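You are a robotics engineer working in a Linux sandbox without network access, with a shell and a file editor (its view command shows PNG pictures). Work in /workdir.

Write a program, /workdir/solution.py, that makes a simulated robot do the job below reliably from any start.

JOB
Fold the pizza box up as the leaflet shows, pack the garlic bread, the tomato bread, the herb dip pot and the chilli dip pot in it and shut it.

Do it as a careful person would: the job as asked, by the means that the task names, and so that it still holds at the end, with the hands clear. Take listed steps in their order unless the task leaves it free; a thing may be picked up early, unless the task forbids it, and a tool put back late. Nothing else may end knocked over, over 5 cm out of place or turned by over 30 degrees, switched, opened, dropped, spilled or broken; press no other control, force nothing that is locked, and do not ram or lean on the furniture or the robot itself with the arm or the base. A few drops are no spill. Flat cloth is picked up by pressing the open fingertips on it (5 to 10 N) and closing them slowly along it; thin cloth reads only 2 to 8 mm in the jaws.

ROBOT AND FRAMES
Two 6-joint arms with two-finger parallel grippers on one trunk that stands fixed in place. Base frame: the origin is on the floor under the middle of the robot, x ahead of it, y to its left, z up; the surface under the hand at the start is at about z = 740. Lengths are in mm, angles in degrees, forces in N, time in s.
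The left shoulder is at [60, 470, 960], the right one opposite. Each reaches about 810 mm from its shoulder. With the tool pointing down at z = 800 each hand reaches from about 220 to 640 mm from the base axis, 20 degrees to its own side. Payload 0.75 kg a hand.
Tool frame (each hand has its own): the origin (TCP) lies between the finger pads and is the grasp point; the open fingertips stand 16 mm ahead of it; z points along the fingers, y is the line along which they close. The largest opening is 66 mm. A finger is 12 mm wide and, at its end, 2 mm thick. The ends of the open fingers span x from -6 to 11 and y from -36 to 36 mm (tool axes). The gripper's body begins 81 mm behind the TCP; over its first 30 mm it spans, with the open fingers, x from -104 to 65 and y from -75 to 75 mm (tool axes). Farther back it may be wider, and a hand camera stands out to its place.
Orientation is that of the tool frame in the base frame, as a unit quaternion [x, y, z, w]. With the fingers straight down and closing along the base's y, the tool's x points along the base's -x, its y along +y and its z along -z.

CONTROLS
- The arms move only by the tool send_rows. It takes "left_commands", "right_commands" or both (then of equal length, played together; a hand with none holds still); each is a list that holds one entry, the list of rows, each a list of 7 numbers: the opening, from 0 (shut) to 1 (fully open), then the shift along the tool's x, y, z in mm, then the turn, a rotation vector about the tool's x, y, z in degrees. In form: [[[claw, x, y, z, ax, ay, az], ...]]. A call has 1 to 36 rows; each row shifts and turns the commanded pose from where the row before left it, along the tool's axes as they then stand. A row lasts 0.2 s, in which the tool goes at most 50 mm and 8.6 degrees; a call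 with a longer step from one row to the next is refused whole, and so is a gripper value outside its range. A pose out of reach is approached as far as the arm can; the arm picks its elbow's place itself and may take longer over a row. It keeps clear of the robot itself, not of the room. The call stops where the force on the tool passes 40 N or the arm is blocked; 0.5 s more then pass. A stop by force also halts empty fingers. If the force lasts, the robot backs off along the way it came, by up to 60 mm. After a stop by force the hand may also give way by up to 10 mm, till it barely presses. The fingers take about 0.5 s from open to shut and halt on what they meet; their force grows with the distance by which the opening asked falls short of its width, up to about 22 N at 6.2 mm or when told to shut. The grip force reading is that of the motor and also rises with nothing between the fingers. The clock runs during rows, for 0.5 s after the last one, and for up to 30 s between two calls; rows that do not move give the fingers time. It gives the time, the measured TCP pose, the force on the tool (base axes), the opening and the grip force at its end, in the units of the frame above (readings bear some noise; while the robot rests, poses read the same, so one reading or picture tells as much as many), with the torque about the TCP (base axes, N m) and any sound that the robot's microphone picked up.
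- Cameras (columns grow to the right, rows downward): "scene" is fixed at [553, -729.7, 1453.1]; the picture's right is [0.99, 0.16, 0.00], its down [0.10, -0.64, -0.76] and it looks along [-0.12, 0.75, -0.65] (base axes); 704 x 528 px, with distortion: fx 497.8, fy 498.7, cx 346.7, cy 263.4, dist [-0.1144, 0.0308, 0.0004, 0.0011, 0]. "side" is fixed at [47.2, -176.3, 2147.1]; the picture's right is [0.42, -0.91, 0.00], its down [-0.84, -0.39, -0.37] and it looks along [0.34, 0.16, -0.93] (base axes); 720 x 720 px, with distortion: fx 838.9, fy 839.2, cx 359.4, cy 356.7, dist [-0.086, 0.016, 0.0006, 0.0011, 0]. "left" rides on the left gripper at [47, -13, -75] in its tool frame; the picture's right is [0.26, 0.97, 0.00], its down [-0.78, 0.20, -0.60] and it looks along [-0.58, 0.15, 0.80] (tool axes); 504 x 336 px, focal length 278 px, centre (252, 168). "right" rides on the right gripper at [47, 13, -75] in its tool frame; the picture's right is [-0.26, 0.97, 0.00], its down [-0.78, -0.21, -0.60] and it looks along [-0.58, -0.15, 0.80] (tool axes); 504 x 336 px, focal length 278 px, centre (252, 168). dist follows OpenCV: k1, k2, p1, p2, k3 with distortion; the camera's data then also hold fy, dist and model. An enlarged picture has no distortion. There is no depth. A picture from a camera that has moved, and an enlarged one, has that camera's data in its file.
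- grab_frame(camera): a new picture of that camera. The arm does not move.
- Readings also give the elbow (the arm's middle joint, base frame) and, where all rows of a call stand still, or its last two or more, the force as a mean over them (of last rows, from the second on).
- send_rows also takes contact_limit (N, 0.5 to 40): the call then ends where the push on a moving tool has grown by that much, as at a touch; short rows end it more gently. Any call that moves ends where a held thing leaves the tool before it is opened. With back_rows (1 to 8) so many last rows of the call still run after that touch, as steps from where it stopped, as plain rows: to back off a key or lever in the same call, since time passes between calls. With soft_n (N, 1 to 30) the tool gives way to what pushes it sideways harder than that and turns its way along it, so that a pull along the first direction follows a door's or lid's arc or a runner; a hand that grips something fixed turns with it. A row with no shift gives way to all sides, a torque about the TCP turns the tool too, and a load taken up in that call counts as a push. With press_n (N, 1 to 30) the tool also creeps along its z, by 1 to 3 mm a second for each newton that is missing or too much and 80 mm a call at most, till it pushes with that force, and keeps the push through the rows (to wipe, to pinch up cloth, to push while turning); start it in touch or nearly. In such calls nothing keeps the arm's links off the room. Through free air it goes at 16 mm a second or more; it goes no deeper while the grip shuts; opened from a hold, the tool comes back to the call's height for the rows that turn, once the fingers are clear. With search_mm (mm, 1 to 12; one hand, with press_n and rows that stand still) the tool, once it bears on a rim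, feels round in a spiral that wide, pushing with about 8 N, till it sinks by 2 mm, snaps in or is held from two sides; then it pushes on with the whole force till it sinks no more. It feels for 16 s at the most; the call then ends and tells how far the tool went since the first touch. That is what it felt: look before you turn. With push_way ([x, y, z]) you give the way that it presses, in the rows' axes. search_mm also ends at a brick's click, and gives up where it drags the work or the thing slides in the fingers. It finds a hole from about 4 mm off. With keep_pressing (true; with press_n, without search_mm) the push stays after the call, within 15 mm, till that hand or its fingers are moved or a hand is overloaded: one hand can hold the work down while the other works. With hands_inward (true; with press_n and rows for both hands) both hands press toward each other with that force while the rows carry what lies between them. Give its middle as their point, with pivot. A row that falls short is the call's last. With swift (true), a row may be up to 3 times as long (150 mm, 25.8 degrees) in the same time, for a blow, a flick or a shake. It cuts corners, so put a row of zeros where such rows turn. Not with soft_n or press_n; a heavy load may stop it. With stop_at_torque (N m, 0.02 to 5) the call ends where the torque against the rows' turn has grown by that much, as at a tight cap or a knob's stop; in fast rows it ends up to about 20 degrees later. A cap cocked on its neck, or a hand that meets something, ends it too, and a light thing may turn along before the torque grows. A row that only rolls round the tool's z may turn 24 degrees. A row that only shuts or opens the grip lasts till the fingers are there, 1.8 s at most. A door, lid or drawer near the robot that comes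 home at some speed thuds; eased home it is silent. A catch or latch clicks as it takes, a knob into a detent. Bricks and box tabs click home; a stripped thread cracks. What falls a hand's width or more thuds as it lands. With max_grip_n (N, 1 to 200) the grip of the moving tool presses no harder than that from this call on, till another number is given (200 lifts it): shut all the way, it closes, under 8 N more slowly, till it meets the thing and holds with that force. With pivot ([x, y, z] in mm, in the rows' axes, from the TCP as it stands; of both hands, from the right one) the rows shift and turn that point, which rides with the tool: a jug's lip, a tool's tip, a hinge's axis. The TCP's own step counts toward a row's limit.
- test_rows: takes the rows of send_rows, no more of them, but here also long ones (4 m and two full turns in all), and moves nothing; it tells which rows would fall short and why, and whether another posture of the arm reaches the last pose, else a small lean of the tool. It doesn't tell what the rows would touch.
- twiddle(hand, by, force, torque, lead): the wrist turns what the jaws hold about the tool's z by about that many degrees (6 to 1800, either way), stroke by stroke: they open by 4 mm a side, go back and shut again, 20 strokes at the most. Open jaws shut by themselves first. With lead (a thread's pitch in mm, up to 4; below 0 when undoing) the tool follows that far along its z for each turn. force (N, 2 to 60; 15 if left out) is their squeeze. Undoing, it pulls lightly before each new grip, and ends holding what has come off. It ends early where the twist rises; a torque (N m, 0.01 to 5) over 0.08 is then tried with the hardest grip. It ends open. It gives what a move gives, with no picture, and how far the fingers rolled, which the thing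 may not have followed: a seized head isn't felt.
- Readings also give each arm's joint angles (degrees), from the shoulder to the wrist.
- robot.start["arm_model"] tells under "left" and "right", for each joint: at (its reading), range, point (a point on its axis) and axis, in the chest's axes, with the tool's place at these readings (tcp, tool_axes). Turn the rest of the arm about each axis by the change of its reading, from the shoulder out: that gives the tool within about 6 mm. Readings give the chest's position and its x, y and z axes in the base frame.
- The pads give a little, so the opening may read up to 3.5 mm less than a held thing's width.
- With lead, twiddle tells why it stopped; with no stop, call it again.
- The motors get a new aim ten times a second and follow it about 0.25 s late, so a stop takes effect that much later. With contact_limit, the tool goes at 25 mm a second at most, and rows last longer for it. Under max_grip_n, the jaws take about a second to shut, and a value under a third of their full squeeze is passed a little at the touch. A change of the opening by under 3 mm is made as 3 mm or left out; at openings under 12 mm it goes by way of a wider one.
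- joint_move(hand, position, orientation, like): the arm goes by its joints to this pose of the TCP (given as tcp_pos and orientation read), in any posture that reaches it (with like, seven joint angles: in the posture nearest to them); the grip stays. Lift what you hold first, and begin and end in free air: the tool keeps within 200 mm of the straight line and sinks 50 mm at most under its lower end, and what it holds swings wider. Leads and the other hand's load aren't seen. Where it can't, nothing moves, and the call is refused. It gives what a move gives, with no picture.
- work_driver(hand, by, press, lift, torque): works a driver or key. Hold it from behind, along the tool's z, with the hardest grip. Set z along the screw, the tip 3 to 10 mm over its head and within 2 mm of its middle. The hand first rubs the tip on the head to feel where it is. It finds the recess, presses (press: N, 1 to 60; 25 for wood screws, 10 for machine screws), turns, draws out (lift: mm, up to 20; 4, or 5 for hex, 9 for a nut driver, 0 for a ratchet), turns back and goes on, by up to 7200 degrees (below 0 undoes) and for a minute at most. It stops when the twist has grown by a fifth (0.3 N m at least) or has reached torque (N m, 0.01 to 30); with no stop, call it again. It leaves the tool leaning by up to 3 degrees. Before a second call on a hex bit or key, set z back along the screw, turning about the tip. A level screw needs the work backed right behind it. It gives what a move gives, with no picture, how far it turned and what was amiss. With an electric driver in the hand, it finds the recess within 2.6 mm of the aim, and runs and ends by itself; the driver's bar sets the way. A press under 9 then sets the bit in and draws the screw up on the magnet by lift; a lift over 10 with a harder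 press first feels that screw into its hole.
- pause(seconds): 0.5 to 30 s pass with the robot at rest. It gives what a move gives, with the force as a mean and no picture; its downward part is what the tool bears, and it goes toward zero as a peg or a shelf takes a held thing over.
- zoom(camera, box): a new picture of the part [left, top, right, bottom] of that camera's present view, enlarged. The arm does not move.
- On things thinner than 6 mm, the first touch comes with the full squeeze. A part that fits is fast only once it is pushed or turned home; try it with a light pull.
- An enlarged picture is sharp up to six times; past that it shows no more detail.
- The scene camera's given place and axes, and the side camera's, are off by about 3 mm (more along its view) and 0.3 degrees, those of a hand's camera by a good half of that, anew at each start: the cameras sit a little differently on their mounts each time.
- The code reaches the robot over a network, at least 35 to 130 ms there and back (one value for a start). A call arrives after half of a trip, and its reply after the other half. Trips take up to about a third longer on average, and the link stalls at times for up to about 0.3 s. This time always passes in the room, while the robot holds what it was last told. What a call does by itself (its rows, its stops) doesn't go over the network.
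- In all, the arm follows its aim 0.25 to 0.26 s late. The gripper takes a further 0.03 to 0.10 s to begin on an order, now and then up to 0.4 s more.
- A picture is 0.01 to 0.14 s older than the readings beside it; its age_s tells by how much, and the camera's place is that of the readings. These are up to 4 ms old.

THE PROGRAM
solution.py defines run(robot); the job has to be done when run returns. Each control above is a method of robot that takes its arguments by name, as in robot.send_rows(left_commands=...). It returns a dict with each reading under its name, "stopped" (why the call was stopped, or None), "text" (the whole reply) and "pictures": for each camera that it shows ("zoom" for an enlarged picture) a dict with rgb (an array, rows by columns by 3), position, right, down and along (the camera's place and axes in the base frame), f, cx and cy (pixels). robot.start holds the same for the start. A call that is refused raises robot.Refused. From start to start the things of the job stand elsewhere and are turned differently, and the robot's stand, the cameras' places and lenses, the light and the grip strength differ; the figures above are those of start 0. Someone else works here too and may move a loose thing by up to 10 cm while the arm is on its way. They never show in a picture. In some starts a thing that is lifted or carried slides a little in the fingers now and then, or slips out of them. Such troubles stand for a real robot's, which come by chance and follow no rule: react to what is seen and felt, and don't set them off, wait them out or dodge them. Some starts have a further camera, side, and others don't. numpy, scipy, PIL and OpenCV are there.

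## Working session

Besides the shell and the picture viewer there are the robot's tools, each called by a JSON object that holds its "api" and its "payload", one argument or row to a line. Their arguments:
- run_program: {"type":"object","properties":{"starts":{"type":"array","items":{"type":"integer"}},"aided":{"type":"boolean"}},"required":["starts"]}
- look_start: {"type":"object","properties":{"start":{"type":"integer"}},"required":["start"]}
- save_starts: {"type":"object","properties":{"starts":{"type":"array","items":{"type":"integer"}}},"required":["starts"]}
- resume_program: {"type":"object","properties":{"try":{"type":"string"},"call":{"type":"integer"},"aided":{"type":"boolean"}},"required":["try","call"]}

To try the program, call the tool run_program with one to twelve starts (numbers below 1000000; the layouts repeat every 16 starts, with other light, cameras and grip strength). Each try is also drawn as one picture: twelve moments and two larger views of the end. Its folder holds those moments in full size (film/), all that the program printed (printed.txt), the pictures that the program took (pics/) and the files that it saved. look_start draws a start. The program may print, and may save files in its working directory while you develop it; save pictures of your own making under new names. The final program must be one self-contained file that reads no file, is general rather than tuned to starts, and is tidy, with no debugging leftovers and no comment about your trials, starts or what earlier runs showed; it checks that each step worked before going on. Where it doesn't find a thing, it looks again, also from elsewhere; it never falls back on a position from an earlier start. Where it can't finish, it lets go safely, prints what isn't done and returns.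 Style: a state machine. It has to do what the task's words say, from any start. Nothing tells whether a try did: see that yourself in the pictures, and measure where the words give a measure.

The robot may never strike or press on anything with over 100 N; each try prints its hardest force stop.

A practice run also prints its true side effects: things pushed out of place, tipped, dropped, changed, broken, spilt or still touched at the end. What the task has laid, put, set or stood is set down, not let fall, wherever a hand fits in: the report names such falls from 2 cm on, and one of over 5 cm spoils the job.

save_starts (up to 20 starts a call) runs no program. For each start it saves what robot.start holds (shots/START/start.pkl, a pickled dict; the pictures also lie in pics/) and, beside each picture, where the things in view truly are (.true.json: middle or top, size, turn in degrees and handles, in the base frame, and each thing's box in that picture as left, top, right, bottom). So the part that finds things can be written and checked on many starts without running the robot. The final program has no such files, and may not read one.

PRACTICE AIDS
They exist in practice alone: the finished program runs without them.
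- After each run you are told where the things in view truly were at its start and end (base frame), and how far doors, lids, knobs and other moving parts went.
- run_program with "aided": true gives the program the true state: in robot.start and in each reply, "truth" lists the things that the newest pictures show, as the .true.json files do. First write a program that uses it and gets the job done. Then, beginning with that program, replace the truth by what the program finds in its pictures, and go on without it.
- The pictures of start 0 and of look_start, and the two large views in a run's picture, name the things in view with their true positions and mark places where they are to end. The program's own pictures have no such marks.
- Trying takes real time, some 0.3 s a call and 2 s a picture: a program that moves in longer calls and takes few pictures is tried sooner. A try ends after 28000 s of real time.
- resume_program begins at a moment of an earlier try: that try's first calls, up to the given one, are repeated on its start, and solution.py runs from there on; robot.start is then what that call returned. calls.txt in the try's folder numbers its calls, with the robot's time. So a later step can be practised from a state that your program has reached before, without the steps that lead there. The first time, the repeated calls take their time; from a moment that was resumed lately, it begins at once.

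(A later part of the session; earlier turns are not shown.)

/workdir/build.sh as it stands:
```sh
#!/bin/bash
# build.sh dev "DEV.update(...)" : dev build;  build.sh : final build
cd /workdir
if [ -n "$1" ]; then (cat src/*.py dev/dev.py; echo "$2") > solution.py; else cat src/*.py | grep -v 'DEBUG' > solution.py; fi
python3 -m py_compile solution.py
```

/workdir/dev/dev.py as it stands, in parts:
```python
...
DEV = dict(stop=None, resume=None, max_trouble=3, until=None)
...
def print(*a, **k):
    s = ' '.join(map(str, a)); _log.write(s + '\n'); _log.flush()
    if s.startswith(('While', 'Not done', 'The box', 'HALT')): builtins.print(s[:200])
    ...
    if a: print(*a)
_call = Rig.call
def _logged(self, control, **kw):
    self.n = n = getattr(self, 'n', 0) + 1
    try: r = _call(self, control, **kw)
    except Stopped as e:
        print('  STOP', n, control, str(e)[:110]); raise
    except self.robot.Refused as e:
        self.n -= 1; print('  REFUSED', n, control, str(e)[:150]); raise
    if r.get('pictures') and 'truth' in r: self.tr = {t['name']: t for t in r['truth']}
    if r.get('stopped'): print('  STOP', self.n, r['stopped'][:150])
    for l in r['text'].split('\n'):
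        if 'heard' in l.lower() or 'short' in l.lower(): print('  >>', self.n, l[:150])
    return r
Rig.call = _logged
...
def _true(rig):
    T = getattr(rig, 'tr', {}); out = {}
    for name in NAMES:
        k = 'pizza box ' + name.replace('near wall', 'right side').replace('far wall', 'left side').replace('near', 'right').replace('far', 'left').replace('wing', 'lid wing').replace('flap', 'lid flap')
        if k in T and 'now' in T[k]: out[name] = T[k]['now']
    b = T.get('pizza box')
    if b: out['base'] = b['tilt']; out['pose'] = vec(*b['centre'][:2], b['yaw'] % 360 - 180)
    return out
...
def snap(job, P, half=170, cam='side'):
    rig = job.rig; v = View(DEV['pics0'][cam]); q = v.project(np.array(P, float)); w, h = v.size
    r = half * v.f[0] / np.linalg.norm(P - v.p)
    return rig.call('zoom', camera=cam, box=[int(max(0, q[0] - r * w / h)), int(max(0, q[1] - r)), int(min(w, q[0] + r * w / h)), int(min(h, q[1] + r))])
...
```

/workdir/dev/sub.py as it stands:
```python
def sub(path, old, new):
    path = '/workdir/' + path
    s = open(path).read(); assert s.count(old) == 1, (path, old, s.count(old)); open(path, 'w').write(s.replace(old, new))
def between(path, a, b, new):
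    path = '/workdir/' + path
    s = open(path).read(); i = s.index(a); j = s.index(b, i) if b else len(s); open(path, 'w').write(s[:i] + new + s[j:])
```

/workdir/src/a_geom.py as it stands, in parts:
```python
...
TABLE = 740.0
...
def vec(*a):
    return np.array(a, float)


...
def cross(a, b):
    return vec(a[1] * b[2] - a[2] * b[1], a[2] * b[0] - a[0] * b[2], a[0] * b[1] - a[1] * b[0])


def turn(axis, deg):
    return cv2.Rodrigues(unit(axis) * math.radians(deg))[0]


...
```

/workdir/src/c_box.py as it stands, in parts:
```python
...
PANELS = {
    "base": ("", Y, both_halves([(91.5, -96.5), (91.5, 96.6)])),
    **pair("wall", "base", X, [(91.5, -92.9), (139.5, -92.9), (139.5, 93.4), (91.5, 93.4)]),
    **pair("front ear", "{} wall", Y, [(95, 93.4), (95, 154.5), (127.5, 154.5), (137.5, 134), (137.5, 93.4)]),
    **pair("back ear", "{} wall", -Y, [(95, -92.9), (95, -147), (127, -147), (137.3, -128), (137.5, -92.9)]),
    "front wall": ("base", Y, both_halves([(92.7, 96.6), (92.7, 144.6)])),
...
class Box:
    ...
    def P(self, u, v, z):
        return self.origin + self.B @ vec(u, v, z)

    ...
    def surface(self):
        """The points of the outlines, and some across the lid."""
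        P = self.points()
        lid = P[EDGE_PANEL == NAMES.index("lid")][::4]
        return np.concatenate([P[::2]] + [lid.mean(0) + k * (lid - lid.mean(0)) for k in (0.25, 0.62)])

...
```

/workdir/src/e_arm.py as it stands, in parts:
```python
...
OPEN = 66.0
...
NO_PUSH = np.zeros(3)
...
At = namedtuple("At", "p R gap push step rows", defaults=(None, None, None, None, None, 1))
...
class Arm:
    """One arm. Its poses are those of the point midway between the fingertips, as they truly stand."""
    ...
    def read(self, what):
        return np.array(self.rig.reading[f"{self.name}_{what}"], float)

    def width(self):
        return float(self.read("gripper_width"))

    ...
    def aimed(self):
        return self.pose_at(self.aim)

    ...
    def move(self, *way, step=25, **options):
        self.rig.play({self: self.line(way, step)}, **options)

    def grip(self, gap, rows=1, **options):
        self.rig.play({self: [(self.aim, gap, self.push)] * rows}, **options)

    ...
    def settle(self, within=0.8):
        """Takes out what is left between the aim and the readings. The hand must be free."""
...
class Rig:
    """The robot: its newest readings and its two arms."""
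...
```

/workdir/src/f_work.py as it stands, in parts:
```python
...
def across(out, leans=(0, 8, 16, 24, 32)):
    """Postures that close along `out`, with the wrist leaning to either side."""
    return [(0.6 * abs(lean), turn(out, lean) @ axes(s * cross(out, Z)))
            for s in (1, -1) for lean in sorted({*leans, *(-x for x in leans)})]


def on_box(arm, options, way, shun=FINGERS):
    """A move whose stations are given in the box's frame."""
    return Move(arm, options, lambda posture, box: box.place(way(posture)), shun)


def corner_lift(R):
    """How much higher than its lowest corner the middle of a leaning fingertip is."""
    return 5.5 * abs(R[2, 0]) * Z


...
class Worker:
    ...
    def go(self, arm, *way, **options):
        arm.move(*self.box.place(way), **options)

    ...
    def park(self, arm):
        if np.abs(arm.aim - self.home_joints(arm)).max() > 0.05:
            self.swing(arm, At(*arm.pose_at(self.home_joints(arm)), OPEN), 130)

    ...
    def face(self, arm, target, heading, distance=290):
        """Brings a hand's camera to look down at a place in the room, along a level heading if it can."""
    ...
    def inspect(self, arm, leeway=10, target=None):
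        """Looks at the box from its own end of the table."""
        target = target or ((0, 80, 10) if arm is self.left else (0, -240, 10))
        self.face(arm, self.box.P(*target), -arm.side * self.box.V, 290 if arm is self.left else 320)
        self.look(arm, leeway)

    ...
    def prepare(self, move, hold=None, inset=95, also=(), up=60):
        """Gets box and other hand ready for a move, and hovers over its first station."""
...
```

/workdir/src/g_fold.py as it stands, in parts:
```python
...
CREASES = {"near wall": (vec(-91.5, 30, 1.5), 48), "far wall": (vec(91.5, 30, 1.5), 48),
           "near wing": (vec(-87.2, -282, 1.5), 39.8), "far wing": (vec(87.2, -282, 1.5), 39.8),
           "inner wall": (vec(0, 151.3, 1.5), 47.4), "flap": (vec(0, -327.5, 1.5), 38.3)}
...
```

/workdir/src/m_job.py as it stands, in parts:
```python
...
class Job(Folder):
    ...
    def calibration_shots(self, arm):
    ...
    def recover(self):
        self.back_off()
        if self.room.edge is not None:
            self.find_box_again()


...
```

{"api": "resume_program", "payload": {
  "try": "075_start0",
  "call": 424,
  "aided": true
}}

```text
start 0: the program ran to its end; ended at 1699 s after 346 calls; force stops 0; side effects: none; picture: runs/084_start0/film.png
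truly, at the start (base frame, mm): pizza box middle [421.0, 93.0, 741.0], turned 170.0 degrees; garlic bread middle [545.0, 350.0, 750.0], turned -57.0 degrees; pizza box inside top [421.0, 91.0, 743.0], turned 170.0 degrees; tomato bread middle [670.0, 433.0, 750.0], turned -63.0 degrees; herb dip pot middle [491.0, -306.0, 751.0], turned -114.0 degrees; chilli dip pot middle [623.0, -308.0, 751.0], turned -76.0 degrees; pizza box right front ear middle [328.0, 233.0, 741.0], turned to -0.0 degrees (shut 90.0, open 0.0); pizza box front wall middle [441.0, 212.0, 741.0], turned to -0.0 degrees (shut 90.0, open 0.0); pizza box wall top middle [446.0, 239.0, 741.0], turned to -0.0 degrees (shut 90.0, open 0.0); pizza box inner wall middle [450.0, 265.0, 741.0], turned to 0.0 degrees (shut 90.0, open 0.0); pizza box right side middle [307.0, 112.0, 741.0], turned to 0.0 degrees (shut 90.0, open 0.0); pizza box lid middle [382.0, -140.0, 741.0], turned to 0.0 degrees (shut 90.0, open 0.0); pizza box right lid wing middle [277.0, -126.0, 741.0], turned to 0.0 degrees (shut 90.0, open 0.0); pizza box back wall middle [401.0, -26.0, 741.0], turned to -0.0 degrees (shut 90.0, open 0.0); pizza box right back ear middle [287.0, -7.0, 741.0], turned to 0.0 degrees (shut 90.0, open 0.0); pizza box lid flap middle [364.0, -250.0, 741.0], turned to 0.0 degrees (shut 90.0, open 0.0)
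truly, at the end (base frame, mm): pizza box middle [398.0, 149.0, 741.0], turned -176.0 degrees; garlic bread middle [545.0, 350.0, 750.0], turned -57.0 degrees; pizza box inside top [398.0, 148.0, 743.0], turned -176.0 degrees; tomato bread middle [670.0, 433.0, 750.0], turned -63.0 degrees; herb dip pot middle [491.0, -306.0, 751.0], turned -114.0 degrees; chilli dip pot middle [623.0, -308.0, 751.0], turned -76.0 degrees; pump barrel middle [405.0, -492.0, 794.0], turned -90.0 degrees; pump plunger middle [405.0, -438.0, 811.0], turned -90.0 degrees; pump barrel middle [405.0, -382.0, 794.0], turned -90.0 degrees; pump plunger middle [405.0, -548.0, 811.0], turned -90.0 degrees; pizza box wall top middle [392.0, 243.0, 790.0], turned to 83.3 degrees (shut 90.0, open 0.0); pizza box right front ear middle [330.0, 238.0, 765.0], turned to 89.6 degrees (shut 90.0, open 0.0); pizza box front wall middle [392.0, 246.0, 766.0], turned to 89.4 degrees (shut 90.0, open 0.0); pizza box inner wall middle [392.0, 239.0, 767.0], turned to 95.7 degrees (shut 90.0, open 0.0); pizza box left front ear middle [454.0, 247.0, 766.0], turned to 89.6 degrees (shut 90.0, open 0.0); pizza box lid flap middle [421.0, -178.0, 806.0], turned to 65.5 degrees (shut 90.0, open 0.0)
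truly, parts that move: pizza box right front ear turns from 90 (shut) to 0 (open) degrees: -0 at the start, -0 to 89.6 on the way, 89.6 at the end; pizza box front wall turns from 90 (shut) to 0 (open) degrees: -0 at the start, -0 to 89.6 on the way, 89.4 at the end; pizza box wall top turns from 90 (shut) to 0 (open) degrees: -0 at the start, -0 to 84.3 on the way, 83.3 at the end; pizza box inner wall turns from 90 (shut) to 0 (open) degrees: 0 at the start, 0 to 96.3 on the way, 95.7 at the end; pizza box right side turns from 90 (shut) to 0 (open) degrees: 0 at the start, 0 to 91.5 on the way, 90.7 at the end; pizza box lid turns from 90 (shut) to 0 (open) degrees: 0 at the start, -8.2 to 11.7 on the way, -2.5 at the end; pizza box right lid wing turns from 90 (shut) to 0 (open) degrees: 0 at the start, 0 to 170.8 on the way, 96.4 at the end; pizza box back wall turns from 90 (shut) to 0 (open) degrees: -0 at the start, -0 to 65.9 on the way, 13.2 at the end
While folding wings and flap: the box does not look as expected
Not done: folding wings and flap, packing, shutting the lid, the last check
```

```bash
cd /workdir && R=$(ls -d runs/* | tail -1); echo $R; grep -v "^  look.*] *$" $R/log.txt | cut -c1-200
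```

```text
runs/084_start0
== fold_wings @424 t=925 real=0
   posture right 9 5
  look 430 r 1.00/56 [391.  126.5   0.4] err [2.  0.5 0.4] tip 3/0 BW 0/0 lid -0/0
   w 61.9 60.8 32.2
  look 447 r 0.98/197 [390.  127.4   0.6] err [ 1.   1.4 -0.4] fWg 2/3
== fold_wings @447 t=963 real=23
   posture right 9 5
  look 453 r 1.00/56 [391.5 127.8   0.2] err [ 3.5  0.8 -0.8] tip 9/0 BW 0/0 lid 3/0
   w 62.2 61.3 59.4 54.6 47.0
   astray right [ -8.4 -18.9 -39.9]
  look 472 r 0.96/197 [391.4 127.8  -0.5] err [ 1.4  1.8 -0.5] fWg 17/20
== fold_wings @472 t=1004 real=46
slide [391.4 127.8  -0.5] to [420. 155.   0.]
  look 476 l 0.97/33 [392.7 128.8  -0.7] err [ 2.7  2.8 -0.7] BW 15/0 lid -3
   pinch the front wall 8.7
   posture right 11 0
  look 487 r 0.94/33 [419.2 151.6   0.1] err [1.2 1.6 0.1] tip 6/2
   w 2.2
  look 498 r 0.96/202 [420.7 151.2  -0.8] err [1.7 1.2 0.2] fWg 61/59
== fold_wings @498 t=1061 real=78
   miss [-2.6 -3.3 -8.6] F [ 7.7  4.4 10.2]
  look 508 r 0.96/214 [420.2 151.3  -0.9] err [1.2 1.3 0.1] fWg 104/103
== fold_wings @508 t=1092 real=96
   w 59.9 54.6 32.8
  look 526 r 0.99/215 [420.7 151.1  -1.1] err [ 1.7  1.1 -0.1] nWg -1/0
== fold_wings @526 t=1126 real=117
   w 58.5 57.7 33.6
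  look 544 r 0.98/213 [419.9 151.1  -1.1] err [ 0.9  1.1 -0.1] nWg -1/0
== fold_wings @544 t=1160 real=136
   w 61.6 45.1
  look 561 r 0.98/211 [420.6 150.7  -1.3] err [ 1.6  0.7 -0.3] nWg -1/1
== fold_wings @561 t=1192 real=154
   w 60.2 39.8
  look 576 r 0.98/214 [420.6 150.4  -1.7] err [1.6 1.4 0.3] nWg -1/0
== fold_wings @576 t=1223 real=171
   w 60.5 59.6 35.0
  look 593 r 0.98/218 [420.5 150.5  -1.7] err [1.5 1.5 0.3] nWg 0/1
== fold_wings @593 t=1257 real=189
   w 58.2 57.4 55.7 54.3 48.4
  look 612 r 0.98/211 [420.6 150.9  -1.7] err [1.6 1.9 0.3] nWg 18/20
== fold_wings @612 t=1292 real=208
   w 2.2
  look 623 r 0.98/221 [421.6 152.   -1.4] err [ 1.6  1.  -0.4] nWg 62/59
== fold_wings @623 t=1322 real=225
   miss [-2.6 -4.  -6.7] F [-2.3  0.7  6.8]
  look 633 r 0.98/243 [421.6 152.1  -1.4] err [ 1.6  1.1 -0.4] nWg 103/102
== fold_wings @633 t=1353 real=243
   w 2.2
  look 645 r 0.98/259 [420.9 153.6  -1.1] err [ 1.9  2.6 -0.1] flap 59/59
== fold_wings @645 t=1374 real=255
   miss [-7.3 -1.8 -8.2] F [-0.2 -2.1  5.3]
  look 655 r 0.98/266 [421.1 153.7  -1.1] err [ 2.1  2.7 -0.1] flap 102/103
== fold_wings @655 t=1400 real=267
  look 659 r 0.92/334 [420.7 153.3  -1.1] err [ 1.7  2.3 -0.1] BW 2/1 lid 0/2
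   pinch the wing 2.5
  look 673 r 0.91/224 [418.2 152.5  -1.4] err [ 2.2  2.5 -0.4] BW 10/10 lid -2 flap 104/90
== fold_wings @673 t=1450 real=294
  look 677 r 0.92/262 [417.6 152.6  -1.5] err [ 1.6  2.6 -0.5] flap 103/90
  look 682 r 0.83/38 [417.2 148.5  -1.5] err [ 1.2 -2.5 -0.5] flap 101/90
   pinch the wing 2.5
  look 691 r 0.90/218 [415.2 152.2  -1. ] err [ 1.2  2.2 -0. ] BW 12/11 lid -2 flap 101/85
== fold_wings @691 t=1499 real=319
  look 695 r 0.90/259 [414.8 152.3  -1. ] err [ 0.8  2.3 -0. ] flap 101/85
  look 700 r 0.79/38 [413.9 146.8  -0.7] err [-0.1 -4.2  0.3] flap 99/85
   pinch the wing 2.8
  look 709 r 0.89/217 [413.4 153.   -0.8] err [1.4 2.  0.2] BW 10/12 lid 0 flap 99/83
== fold_wings @709 t=1547 real=345
  look 713 r 0.91/284 [413.4 153.3  -0.8] err [1.4 2.3 0.2] flap 98/83
  look 718 r 0.87/45 [412.7 148.1  -0.6] err [ 0.7 -2.9  0.4] flap 95/83
   pinch the wing 2.8
  look 727 r 0.91/223 [409.2 150.9   1.1] err [1.2 1.9 0.1] BW 11/12 lid 1 flap 95/66
== fold_wings @727 t=1597 real=370
  look 731 r 0.92/282 [408.9 151.3   1.1] err [1.9 2.3 0.1] flap 95/66
  look 736 r 0.63/22 [409.2 150.8   0.9] err [ 2.2  0.8 -0.1] flap 95/66
   pinch the wing 2.5
  look 745 r 0.94/232 [400.2 148.7   4.1] err [1.2 2.7 0.1] BW 11/13 lid 1 flap 95/66
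== fold_wings @745 t=1646 real=397
  look 749 r 0.94/289 [400.3 149.1   4. ] err [ 1.3  3.1 -0. ] flap 95/66
  look 754 r 0.53/18 [400.7 148.7   3.9] err [ 1.7  1.7 -0.1] flap 95/66
While folding wings and flap: the box does not look as expected
   at look < hover < prepare < prop_lid < fold_wings
  snap 756 trouble [399. 147.   4.] tip 0 fW 89 FW 89 IW 96 BW 13 lid -2 flap 66
  look 770 * 0.90/834 [401.7 151.4   3.8] err [ 3.7  2.4 -0.2] flap 94/66
Not done: folding wings and flap, packing, shutting the lid, the last check
```

```bash
cd /workdir && python3 - <<'E'
exec(open('dev/sub.py').read())
sub('dev/dev.py', '''        if 'heard' in l.lower() or 'short' in l.lower(): print('  >>', self.n, l[:150])
''', '''        if l.strip() and not l.startswith(('left_', 'right_', 'time_s', 'chest', 'stops so far', 'left joints', 'right joints')) and control not in ('grab_frame', 'zoom'):
            key = ''.join(c for c in l if not c.isdigit())[:25]
            _seen[key] += 1
            if _seen[key] < 6 or 'heard' in l: print('  >>', self.n, l[:220])
''')
sub('dev/dev.py', '''_call = Rig.call
''', '''_call = Rig.call
_seen = Counter()
''')
E
cat > exp/x3.py <<'E'
def pry_x(job, arm, name, hold, N, P, H, rolls=(8, 18, 24, 30, 37, 44)):
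    (crease, length), out = CREASES[name], PANELS[name][1]
    def lever(R, roll, width):
        T = turn(cross(out, Z), roll)
        return At(crease + (length - 61.5) * out + 1.5 * Z + corner_lift(R) + T @ out * width / 2, T @ R)
    R = job.prepare(on_box(arm, across(out), lambda R: [lever(R, -2.6, OPEN), lever(R, 22, 58), lever(R, 44, 40)]), hold)
    start = lever(R, -4, OPEN)
    job.go(arm, At(start.p + 7 * Z, start.R)); arm.settle()
    job.go(arm, At(start.p + 1.5 * Z, step=4), At(push=-P * Z))
    Ms = []
    for roll in np.arange(-3.4, 0.5, 0.6):
        Ms.append(float(round(arm.read('wrist_torque') @ job.box.B @ cross(out, Z), 1)))
        if Ms[-1] < -0.3: break
        job.go(arm, lever(R, roll, OPEN))
    job.unsure[name] = (20, 10); o = []
    def st(tag, pic=False):
        s = f"{tag}:w{arm.width():.1f} F{arm.read('contact_force')[2]:.0f}"
        if pic:
            snap(job, job.box.P(*crease), 120, 'scene'); T = _true(job.rig)
            s += f" a{T.get(name, -99):.0f}"
        o.append(s)
    with suppress(Stopped):
        if H: job.go(arm, At(push=-P * Z - H * out))
        arm.grip(0, max_grip_n=N); o.append(f"grip w{arm.width()} f{arm.read('finger_force')}")
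        for roll in rolls:
            job.go(arm, lever(R, roll, arm.width())._replace(push=-P * Z - H * out * (roll < 20))); st(roll, roll == 8)
            if arm.width() < 51: break
    p, T = arm.aimed(); arm.gap = arm.width() + 1
    arm.move(At(rows=2), At(push=NO_PUSH, rows=4), At(p - 25 * T[:, 2], rows=3), At(p - 25 * T[:, 2] + 45 * Z, gap=OPEN), max_grip_n=200)
    st('up', True); o.append(f"shift {_true(job.rig).get('pose', 0) - job.box.state[:3]}")
    print('PRY', (N, P, H), name, 'lean', round(np.degrees(np.arccos(-R[2, 2]))), Ms, '|'.join(o))
    job.inspect(arm, 25)
def ex(job):
    sets = [(15, 22, 5), (17, 27, 5), (15, 26, 0), (19, 30, 0)]
    k = int(job.box.state[0] / 7)
    for i, (arm, name) in enumerate(((job.left, 'near wall'), (job.left, 'far wall'), (job.left, 'inner wall'), (job.right, 'flap'), (job.right, 'near wing'), (job.right, 'far wing'))):
        try: pry_x(job, arm, name, None, *sets[(i + k) % len(sets)])
        except Trouble as e: print('T', e); job.recover()
E
./build.sh dev "$(cat exp/x3.py)
DEV.update(then=ex, until='raise_walls')" && echo ok
```

```text
ok
```

{"api": "run_program", "payload": {
  "starts": [1,2,5,8],
  "aided": true
}}

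```text
start 1: the program crashed; ended at 5 s after 4 calls; force stops 0; side effects: none; picture: runs/085_start1/film.png
truly, at the start (base frame, mm): pizza box middle [366.0, 99.0, 741.0], turned 173.0 degrees; garlic bread middle [299.0, 477.0, 750.0], turned -86.0 degrees; pizza box inside top [366.0, 98.0, 743.0], turned 173.0 degrees; tomato bread middle [551.0, 505.0, 750.0], turned -66.0 degrees; herb dip pot middle [448.0, -315.0, 751.0], turned -81.0 degrees; chilli dip pot middle [648.0, -183.0, 751.0], turned -80.0 degrees; pizza box lid middle [337.0, -135.0, 741.0], turned to 0.0 degrees (shut 90.0, open 0.0); pizza box back wall middle [351.0, -20.0, 741.0], turned to -0.0 degrees (shut 90.0, open 0.0); pizza box right lid wing middle [232.0, -125.0, 741.0], turned to 0.0 degrees (shut 90.0, open 0.0); pizza box left lid wing middle [442.0, -151.0, 741.0], turned to 0.0 degrees (shut 90.0, open 0.0); pizza box right back ear middle [237.0, -6.0, 741.0], turned to 0.0 degrees (shut 90.0, open 0.0); pizza box left back ear middle [466.0, -34.0, 741.0], turned to 0.0 degrees (shut 90.0, open 0.0); pizza box inner wall middle [387.0, 273.0, 741.0], turned to 0.0 degrees (shut 90.0, open 0.0); pizza box lid flap middle [324.0, -245.0, 741.0], turned to 0.0 degrees (shut 90.0, open 0.0); pizza box wall top middle [384.0, 247.0, 741.0], turned to -0.0 degrees (shut 90.0, open 0.0); pizza box front wall middle [380.0, 219.0, 741.0], turned to -0.0 degrees (shut 90.0, open 0.0)
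truly, at the end (base frame, mm): pizza box middle [366.0, 99.0, 741.0], turned 173.0 degrees; garlic bread middle [299.0, 477.0, 750.0], turned -86.0 degrees; pizza box inside top [366.0, 98.0, 743.0], turned 173.0 degrees; tomato bread middle [551.0, 505.0, 750.0], turned -66.0 degrees; herb dip pot middle [448.0, -315.0, 751.0], turned -81.0 degrees; chilli dip pot middle [648.0, -183.0, 751.0], turned -80.0 degrees; pump barrel middle [355.0, -382.0, 794.0], turned -90.0 degrees; pump barrel middle [355.0, -492.0, 794.0], turned -90.0 degrees; pump plunger middle [355.0, -438.0, 811.0], turned -90.0 degrees; pump plunger middle [355.0, -548.0, 811.0], turned -90.0 degrees; pizza box inner wall middle [387.0, 273.0, 741.0], turned to 0.0 degrees (shut 90.0, open 0.0); pizza box lid flap middle [324.0, -245.0, 741.0], turned to 0.0 degrees (shut 90.0, open 0.0); sauce jar middle [520.0, -545.0, 780.0], turned -93.0 degrees; pump lid middle [511.0, -416.0, 768.0], turned -86.0 degrees; pizza box wall top middle [384.0, 247.0, 741.0], turned to -0.0 degrees (shut 90.0, open 0.0); pizza box right front ear middle [266.0, 235.0, 741.0], turned to -0.0 degrees (shut 90.0, open 0.0)
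truly, parts that move: pizza box lid turns from 90 (shut) to 0 (open) degrees: 0 at the start, 0 to 0 on the way, 0 at the end; pizza box back wall turns from 90 (shut) to 0 (open) degrees: -0 at the start, -0 to -0 on the way, -0 at the end; pizza box right lid wing turns from 90 (shut) to 0 (open) degrees: 0 at the start, 0 to 0 on the way, 0 at the end; pizza box left lid wing turns from 90 (shut) to 0 (open) degrees: 0 at the start, 0 to 0 on the way, 0 at the end; pizza box right back ear turns from 90 (shut) to 0 (open) degrees: 0 at the start, 0 to 0 on the way, 0 at the end; pizza box left back ear turns from 90 (shut) to 0 (open) degrees: 0 at the start, 0 to 0 on the way, 0 at the end; pizza box inner wall turns from 90 (shut) to 0 (open) degrees: 0 at the start, 0 to 0 on the way, 0 at the end; pizza box lid flap turns from 90 (shut) to 0 (open) degrees: 0 at the start, 0 to 0 on the way, 0 at the end
Traceback (most recent call last):
  File "solution.py", line 2107, in run
    try: _run(robot)
         ~~~~^^^^^^^
  File "solution.py", line 1978, in run
    state = getattr(job, state)()
  File "solution.py", line 1733, in survey
    self.face(arm, vec(430, 60 + 60 * arm.side, TABLE), -arm.side * Y, 420)
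    ~~~~~~~~~^^^^^^^^^^^^^^^^^^^^^^^^^^^^^^^^^^^^^^^^^^^^^^^^^^^^^^^^^^^^^^
  File "solution.py", line 1209, in face
    self.swing(arm, way(self.posture_for(move), self.box)[0])
                        ~~~~~~~~~~~~~~~~^^^^^^
  File "solution.py", line 1069, in posture_for
    choice = self.choose(move, self.box, self.other_balls(move.arm))
  File "solution.py", line 1051, in choose
    best, obstacles = NO_CHOICE, (box.surface(), others)
                                  ^^^^^^^^^^^
AttributeError: 'NoneType' object has no attribute 'surface'

start 2: the program crashed; ended at 5 s after 4 calls; force stops 0; side effects: none; picture: runs/085_start2/film.png
truly, at the start (base frame, mm): pizza box middle [411.0, 154.0, 741.0], turned 159.0 degrees; garlic bread middle [466.0, 466.0, 750.0], turned -105.0 degrees; pizza box inside top [410.0, 153.0, 743.0], turned 159.0 degrees; tomato bread middle [671.0, 419.0, 750.0], turned -102.0 degrees; herb dip pot middle [401.0, -296.0, 751.0], turned -76.0 degrees; chilli dip pot middle [588.0, -284.0, 751.0], turned -108.0 degrees; pizza box wall top middle [463.0, 293.0, 741.0], turned to 0.0 degrees (shut 90.0, open 0.0); pizza box inner wall middle [472.0, 318.0, 741.0], turned to 0.0 degrees (shut 90.0, open 0.0); pizza box front wall middle [453.0, 267.0, 741.0], turned to -0.0 degrees (shut 90.0, open 0.0); pizza box right front ear middle [346.0, 309.0, 741.0], turned to -0.0 degrees (shut 90.0, open 0.0); pizza box lid middle [328.0, -67.0, 741.0], turned to 0.0 degrees (shut 90.0, open 0.0); pizza box left front ear middle [562.0, 228.0, 741.0], turned to -0.0 degrees (shut 90.0, open 0.0); pizza box back wall middle [369.0, 41.0, 741.0], turned to -0.0 degrees (shut 90.0, open 0.0); pizza box left lid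 wing middle [426.0, -107.0, 741.0], turned to 0.0 degrees (shut 90.0, open 0.0); pizza box right lid wing middle [228.0, -33.0, 741.0], turned to 0.0 degrees (shut 90.0, open 0.0); pizza box left back ear middle [477.0, 1.0, 741.0], turned to 0.0 degrees (shut 90.0, open 0.0)
truly, at the end (base frame, mm): pizza box middle [411.0, 154.0, 741.0], turned 159.0 degrees; garlic bread middle [466.0, 466.0, 750.0], turned -105.0 degrees; pizza box inside top [410.0, 153.0, 743.0], turned 159.0 degrees; tomato bread middle [671.0, 419.0, 750.0], turned -102.0 degrees; herb dip pot middle [401.0, -296.0, 751.0], turned -76.0 degrees; chilli dip pot middle [588.0, -284.0, 751.0], turned -108.0 degrees; pump barrel middle [355.0, -492.0, 794.0], turned -90.0 degrees; pump barrel middle [355.0, -382.0, 794.0], turned -90.0 degrees; pump plunger middle [355.0, -438.0, 811.0], turned -90.0 degrees; pump plunger middle [355.0, -548.0, 811.0], turned -90.0 degrees; pizza box right front ear middle [346.0, 309.0, 741.0], turned to -0.0 degrees (shut 90.0, open 0.0); pizza box inner wall middle [472.0, 318.0, 741.0], turned to 0.0 degrees (shut 90.0, open 0.0); sauce jar middle [520.0, -545.0, 780.0], turned -93.0 degrees; pump lid middle [511.0, -416.0, 768.0], turned -86.0 degrees; pizza box wall top middle [463.0, 293.0, 741.0], turned to 0.0 degrees (shut 90.0, open 0.0); pizza box front wall middle [453.0, 267.0, 741.0], turned to -0.0 degrees (shut 90.0, open 0.0)
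truly, parts that move: pizza box wall top turns from 90 (shut) to 0 (open) degrees: 0 at the start, 0 to 0 on the way, 0 at the end; pizza box inner wall turns from 90 (shut) to 0 (open) degrees: 0 at the start, 0 to 0 on the way, 0 at the end; pizza box front wall turns from 90 (shut) to 0 (open) degrees: -0 at the start, -0 to -0 on the way, -0 at the end; pizza box right front ear turns from 90 (shut) to 0 (open) degrees: -0 at the start, -0 to -0 on the way, -0 at the end; pizza box lid turns from 90 (shut) to 0 (open) degrees: 0 at the start, 0 to 0 on the way, 0 at the end; pizza box left front ear turns from 90 (shut) to 0 (open) degrees: -0 at the start, -0 to -0 on the way, -0 at the end; pizza box back wall turns from 90 (shut) to 0 (open) degrees: -0 at the start, -0 to -0 on the way, -0 at the end; pizza box left lid wing turns from 90 (shut) to 0 (open) degrees: 0 at the start, 0 to 0 on the way, 0 at the end
Traceback (most recent call last):
  File "solution.py", line 2107, in run
    try: _run(robot)
         ~~~~^^^^^^^
  File "solution.py", line 1978, in run
    state = getattr(job, state)()
  File "solution.py", line 1733, in survey
    self.face(arm, vec(430, 60 + 60 * arm.side, TABLE), -arm.side * Y, 420)
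    ~~~~~~~~~^^^^^^^^^^^^^^^^^^^^^^^^^^^^^^^^^^^^^^^^^^^^^^^^^^^^^^^^^^^^^^
  File "solution.py", line 1209, in face
    self.swing(arm, way(self.posture_for(move), self.box)[0])
                        ~~~~~~~~~~~~~~~~^^^^^^
  File "solution.py", line 1069, in posture_for
    choice = self.choose(move, self.box, self.other_balls(move.arm))
  File "solution.py", line 1051, in choose
    best, obstacles = NO_CHOICE, (box.surface(), others)
                                  ^^^^^^^^^^^
AttributeError: 'NoneType' object has no attribute 'surface'

start 5: the program crashed; ended at 5 s after 4 calls; force stops 0; side effects: none; picture: runs/085_start5/film.png
truly, at the start (base frame, mm): pizza box middle [481.0, 116.0, 741.0], turned -179.0 degrees; garlic bread middle [457.0, 434.0, 750.0], turned -86.0 degrees; pizza box inside top [481.0, 114.0, 743.0], turned -179.0 degrees; tomato bread middle [592.0, 399.0, 750.0], turned -94.0 degrees; herb dip pot middle [540.0, -309.0, 751.0], turned -72.0 degrees; chilli dip pot middle [693.0, -250.0, 751.0], turned -72.0 degrees; pizza box right back ear middle [368.0, -7.0, 741.0], turned to 0.0 degrees (shut 90.0, open 0.0); pizza box right lid wing middle [380.0, -126.0, 741.0], turned to 0.0 degrees (shut 90.0, open 0.0); pizza box back wall middle [483.0, -5.0, 741.0], turned to -0.0 degrees (shut 90.0, open 0.0); pizza box lid middle [486.0, -120.0, 741.0], turned to 0.0 degrees (shut 90.0, open 0.0); pizza box right front ear middle [363.0, 236.0, 741.0], turned to -0.0 degrees (shut 90.0, open 0.0); pizza box right side middle [365.0, 114.0, 741.0], turned to 0.0 degrees (shut 90.0, open 0.0); pizza box front wall middle [479.0, 237.0, 741.0], turned to -0.0 degrees (shut 90.0, open 0.0); pizza box wall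 top middle [478.0, 264.0, 741.0], turned to -0.0 degrees (shut 90.0, open 0.0); pizza box inner wall middle [478.0, 291.0, 741.0], turned to 0.0 degrees (shut 90.0, open 0.0); pizza box lid flap middle [488.0, -231.0, 741.0], turned to 0.0 degrees (shut 90.0, open 0.0)
truly, at the end (base frame, mm): pizza box middle [481.0, 116.0, 741.0], turned -179.0 degrees; garlic bread middle [457.0, 434.0, 750.0], turned -86.0 degrees; pizza box inside top [481.0, 114.0, 743.0], turned -179.0 degrees; tomato bread middle [592.0, 399.0, 750.0], turned -94.0 degrees; herb dip pot middle [540.0, -309.0, 751.0], turned -72.0 degrees; chilli dip pot middle [693.0, -250.0, 751.0], turned -72.0 degrees; pump barrel middle [455.0, -492.0, 794.0], turned -90.0 degrees; pump plunger middle [455.0, -438.0, 811.0], turned -90.0 degrees; pump barrel middle [455.0, -382.0, 794.0], turned -90.0 degrees; pump plunger middle [455.0, -548.0, 811.0], turned -90.0 degrees; pizza box right front ear middle [363.0, 236.0, 741.0], turned to -0.0 degrees (shut 90.0, open 0.0); pizza box inner wall middle [478.0, 291.0, 741.0], turned to 0.0 degrees (shut 90.0, open 0.0); pizza box wall top middle [478.0, 264.0, 741.0], turned to -0.0 degrees (shut 90.0, open 0.0); pizza box front wall middle [479.0, 237.0, 741.0], turned to -0.0 degrees (shut 90.0, open 0.0); pizza box lid flap middle [488.0, -231.0, 741.0], turned to 0.0 degrees (shut 90.0, open 0.0); sauce jar middle [620.0, -545.0, 780.0], turned -93.0 degrees
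truly, parts that move: pizza box right back ear turns from 90 (shut) to 0 (open) degrees: 0 at the start, 0 to 0 on the way, 0 at the end; pizza box right lid wing turns from 90 (shut) to 0 (open) degrees: 0 at the start, 0 to 0 on the way, 0 at the end; pizza box back wall turns from 90 (shut) to 0 (open) degrees: -0 at the start, -0 to -0 on the way, -0 at the end; pizza box lid turns from 90 (shut) to 0 (open) degrees: 0 at the start, 0 to 0 on the way, 0 at the end; pizza box right front ear turns from 90 (shut) to 0 (open) degrees: -0 at the start, -0 to -0 on the way, -0 at the end; pizza box right side turns from 90 (shut) to 0 (open) degrees: 0 at the start, 0 to 0 on the way, 0 at the end; pizza box front wall turns from 90 (shut) to 0 (open) degrees: -0 at the start, -0 to -0 on the way, -0 at the end; pizza box wall top turns from 90 (shut) to 0 (open) degrees: -0 at the start, -0 to -0 on the way, -0 at the end
Traceback (most recent call last):
  File "solution.py", line 2107, in run
    try: _run(robot)
         ~~~~^^^^^^^
  File "solution.py", line 1978, in run
    state = getattr(job, state)()
  File "solution.py", line 1733, in survey
    self.face(arm, vec(430, 60 + 60 * arm.side, TABLE), -arm.side * Y, 420)
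    ~~~~~~~~~^^^^^^^^^^^^^^^^^^^^^^^^^^^^^^^^^^^^^^^^^^^^^^^^^^^^^^^^^^^^^^
  File "solution.py", line 1209, in face
    self.swing(arm, way(self.posture_for(move), self.box)[0])
                        ~~~~~~~~~~~~~~~~^^^^^^
  File "solution.py", line 1069, in posture_for
    choice = self.choose(move, self.box, self.other_balls(move.arm))
  File "solution.py", line 1051, in choose
    best, obstacles = NO_CHOICE, (box.surface(), others)
                                  ^^^^^^^^^^^
AttributeError: 'NoneType' object has no attribute 'surface'

start 8: the program crashed; ended at 5 s after 4 calls; force stops 0; side effects: none; picture: runs/085_start8/film.png
truly, at the start (base frame, mm): pizza box middle [446.0, 170.0, 741.0], turned -176.0 degrees; garlic bread middle [613.0, 402.0, 750.0], turned -90.0 degrees; pizza box inside top [446.0, 169.0, 743.0], turned -176.0 degrees; tomato bread middle [649.0, 506.0, 750.0], turned -90.0 degrees; herb dip pot middle [519.0, -301.0, 751.0], turned -71.0 degrees; chilli dip pot middle [684.0, -240.0, 751.0], turned -134.0 degrees; pizza box front wall middle [437.0, 291.0, 741.0], turned to -0.0 degrees (shut 90.0, open 0.0); pizza box right front ear middle [321.0, 284.0, 741.0], turned to -0.0 degrees (shut 90.0, open 0.0); pizza box wall top middle [434.0, 318.0, 741.0], turned to -0.0 degrees (shut 90.0, open 0.0); pizza box right side middle [330.0, 162.0, 741.0], turned to 0.0 degrees (shut 90.0, open 0.0); pizza box inner wall middle [432.0, 345.0, 741.0], turned to 0.0 degrees (shut 90.0, open 0.0); pizza box left front ear middle [552.0, 301.0, 741.0], turned to -0.0 degrees (shut 90.0, open 0.0); pizza box right lid wing middle [358.0, -76.0, 741.0], turned to 0.0 degrees (shut 90.0, open 0.0); pizza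 box left side middle [561.0, 179.0, 741.0], turned to 0.0 degrees (shut 90.0, open 0.0); pizza box right back ear middle [340.0, 42.0, 741.0], turned to 0.0 degrees (shut 90.0, open 0.0); pizza box back wall middle [455.0, 50.0, 741.0], turned to -0.0 degrees (shut 90.0, open 0.0)
truly, at the end (base frame, mm): pizza box middle [446.0, 170.0, 741.0], turned -176.0 degrees; garlic bread middle [613.0, 402.0, 750.0], turned -90.0 degrees; pizza box inside top [446.0, 169.0, 743.0], turned -176.0 degrees; tomato bread middle [649.0, 506.0, 750.0], turned -90.0 degrees; herb dip pot middle [519.0, -301.0, 751.0], turned -71.0 degrees; chilli dip pot middle [684.0, -240.0, 751.0], turned -134.0 degrees; pump barrel middle [455.0, -492.0, 794.0], turned -90.0 degrees; pump plunger middle [455.0, -438.0, 811.0], turned -90.0 degrees; pump barrel middle [455.0, -382.0, 794.0], turned -90.0 degrees; pump plunger middle [455.0, -548.0, 811.0], turned -90.0 degrees; pizza box inner wall middle [432.0, 345.0, 741.0], turned to 0.0 degrees (shut 90.0, open 0.0); pizza box right front ear middle [321.0, 284.0, 741.0], turned to -0.0 degrees (shut 90.0, open 0.0); pizza box wall top middle [434.0, 318.0, 741.0], turned to -0.0 degrees (shut 90.0, open 0.0); pizza box front wall middle [437.0, 291.0, 741.0], turned to -0.0 degrees (shut 90.0, open 0.0); pizza box left front ear middle [552.0, 301.0, 741.0], turned to -0.0 degrees (shut 90.0, open 0.0); pizza box right side middle [330.0, 162.0, 741.0], turned to 0.0 degrees (shut 90.0, open 0.0)
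truly, parts that move: pizza box front wall turns from 90 (shut) to 0 (open) degrees: -0 at the start, -0 to -0 on the way, -0 at the end; pizza box right front ear turns from 90 (shut) to 0 (open) degrees: -0 at the start, -0 to -0 on the way, -0 at the end; pizza box wall top turns from 90 (shut) to 0 (open) degrees: -0 at the start, -0 to -0 on the way, -0 at the end; pizza box right side turns from 90 (shut) to 0 (open) degrees: 0 at the start, 0 to 0 on the way, 0 at the end; pizza box inner wall turns from 90 (shut) to 0 (open) degrees: 0 at the start, 0 to 0 on the way, 0 at the end; pizza box left front ear turns from 90 (shut) to 0 (open) degrees: -0 at the start, -0 to -0 on the way, -0 at the end; pizza box right lid wing turns from 90 (shut) to 0 (open) degrees: 0 at the start, 0 to 0 on the way, 0 at the end; pizza box left side turns from 90 (shut) to 0 (open) degrees: 0 at the start, 0 to 0 on the way, 0 at the end
Traceback (most recent call last):
  File "solution.py", line 2107, in run
    try: _run(robot)
         ~~~~^^^^^^^
  File "solution.py", line 1978, in run
    state = getattr(job, state)()
  File "solution.py", line 1733, in survey
    self.face(arm, vec(430, 60 + 60 * arm.side, TABLE), -arm.side * Y, 420)
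    ~~~~~~~~~^^^^^^^^^^^^^^^^^^^^^^^^^^^^^^^^^^^^^^^^^^^^^^^^^^^^^^^^^^^^^^
  File "solution.py", line 1209, in face
    self.swing(arm, way(self.posture_for(move), self.box)[0])
                        ~~~~~~~~~~~~~~~~^^^^^^
  File "solution.py", line 1069, in posture_for
    choice = self.choose(move, self.box, self.other_balls(move.arm))
  File "solution.py", line 1051, in choose
    best, obstacles = NO_CHOICE, (box.surface(), others)
                                  ^^^^^^^^^^^
AttributeError: 'NoneType' object has no attribute 'surface'
```

```bash
cd /workdir && cat runs/085_*/log.txt | grep "^PRY" | sort | cut -c1-230;  cat runs/085_*/log.txt | grep ">>\|STOP\|^T\|astray" | cut -c1-260 | head -30
```

```text
Traceback (most recent call last):
Traceback (most recent call last):
Traceback (most recent call last):
Traceback (most recent call last):
```

```bash
cd /workdir && python3 - <<'E'
exec(open('dev/sub.py').read())
sub('src/f_work.py', 'NO_CHOICE, (box.surface(), others)', 'NO_CHOICE, (box and box.surface(), others)')
E
cat > /tmp/ex.py <<'E'
def _t(job):
    b = job.box; job.box = None
    for arm in job.rig.arms: job.face(arm, vec(430, 60 + 60 * arm.side, TABLE), -arm.side * Y, 420); job.park(arm)
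    job.box = b; Arm.shot = lambda self: 1
    print([len(job.calibration_shots(a)) for a in job.rig.arms])
DEV['exp'] = _t
E
EXTRA=/tmp/ex.py python3 dev/dry.py 082_start1 60 2>&1 | tail -3
(cat exp/x3.py; echo "DEV['exp']=ex; snap=lambda *a:None; _true=lambda r:{}; Worker.inspect=lambda *a:None") > /tmp/ex.py; EXTRA=/tmp/ex.py python3 dev/dry.py 082_start1 60 2>&1 | tail -2 | cut -c1-200
./build.sh dev "$(cat exp/x3.py)
DEV.update(then=ex, until='raise_walls')" && echo ok
```

```text
[8, 8]
HALT
PRY (15, 22, 5) far wing lean 0 [0.0, 0.0, 0.0, 0.0, 0.0, 0.0, 0.0] grip w8 f[0. 0. 0.]|8:w8.0 F0 a-99|up:w66.0 F0 a-99|shift [-395. -125.    0.]
HALT
ok
```

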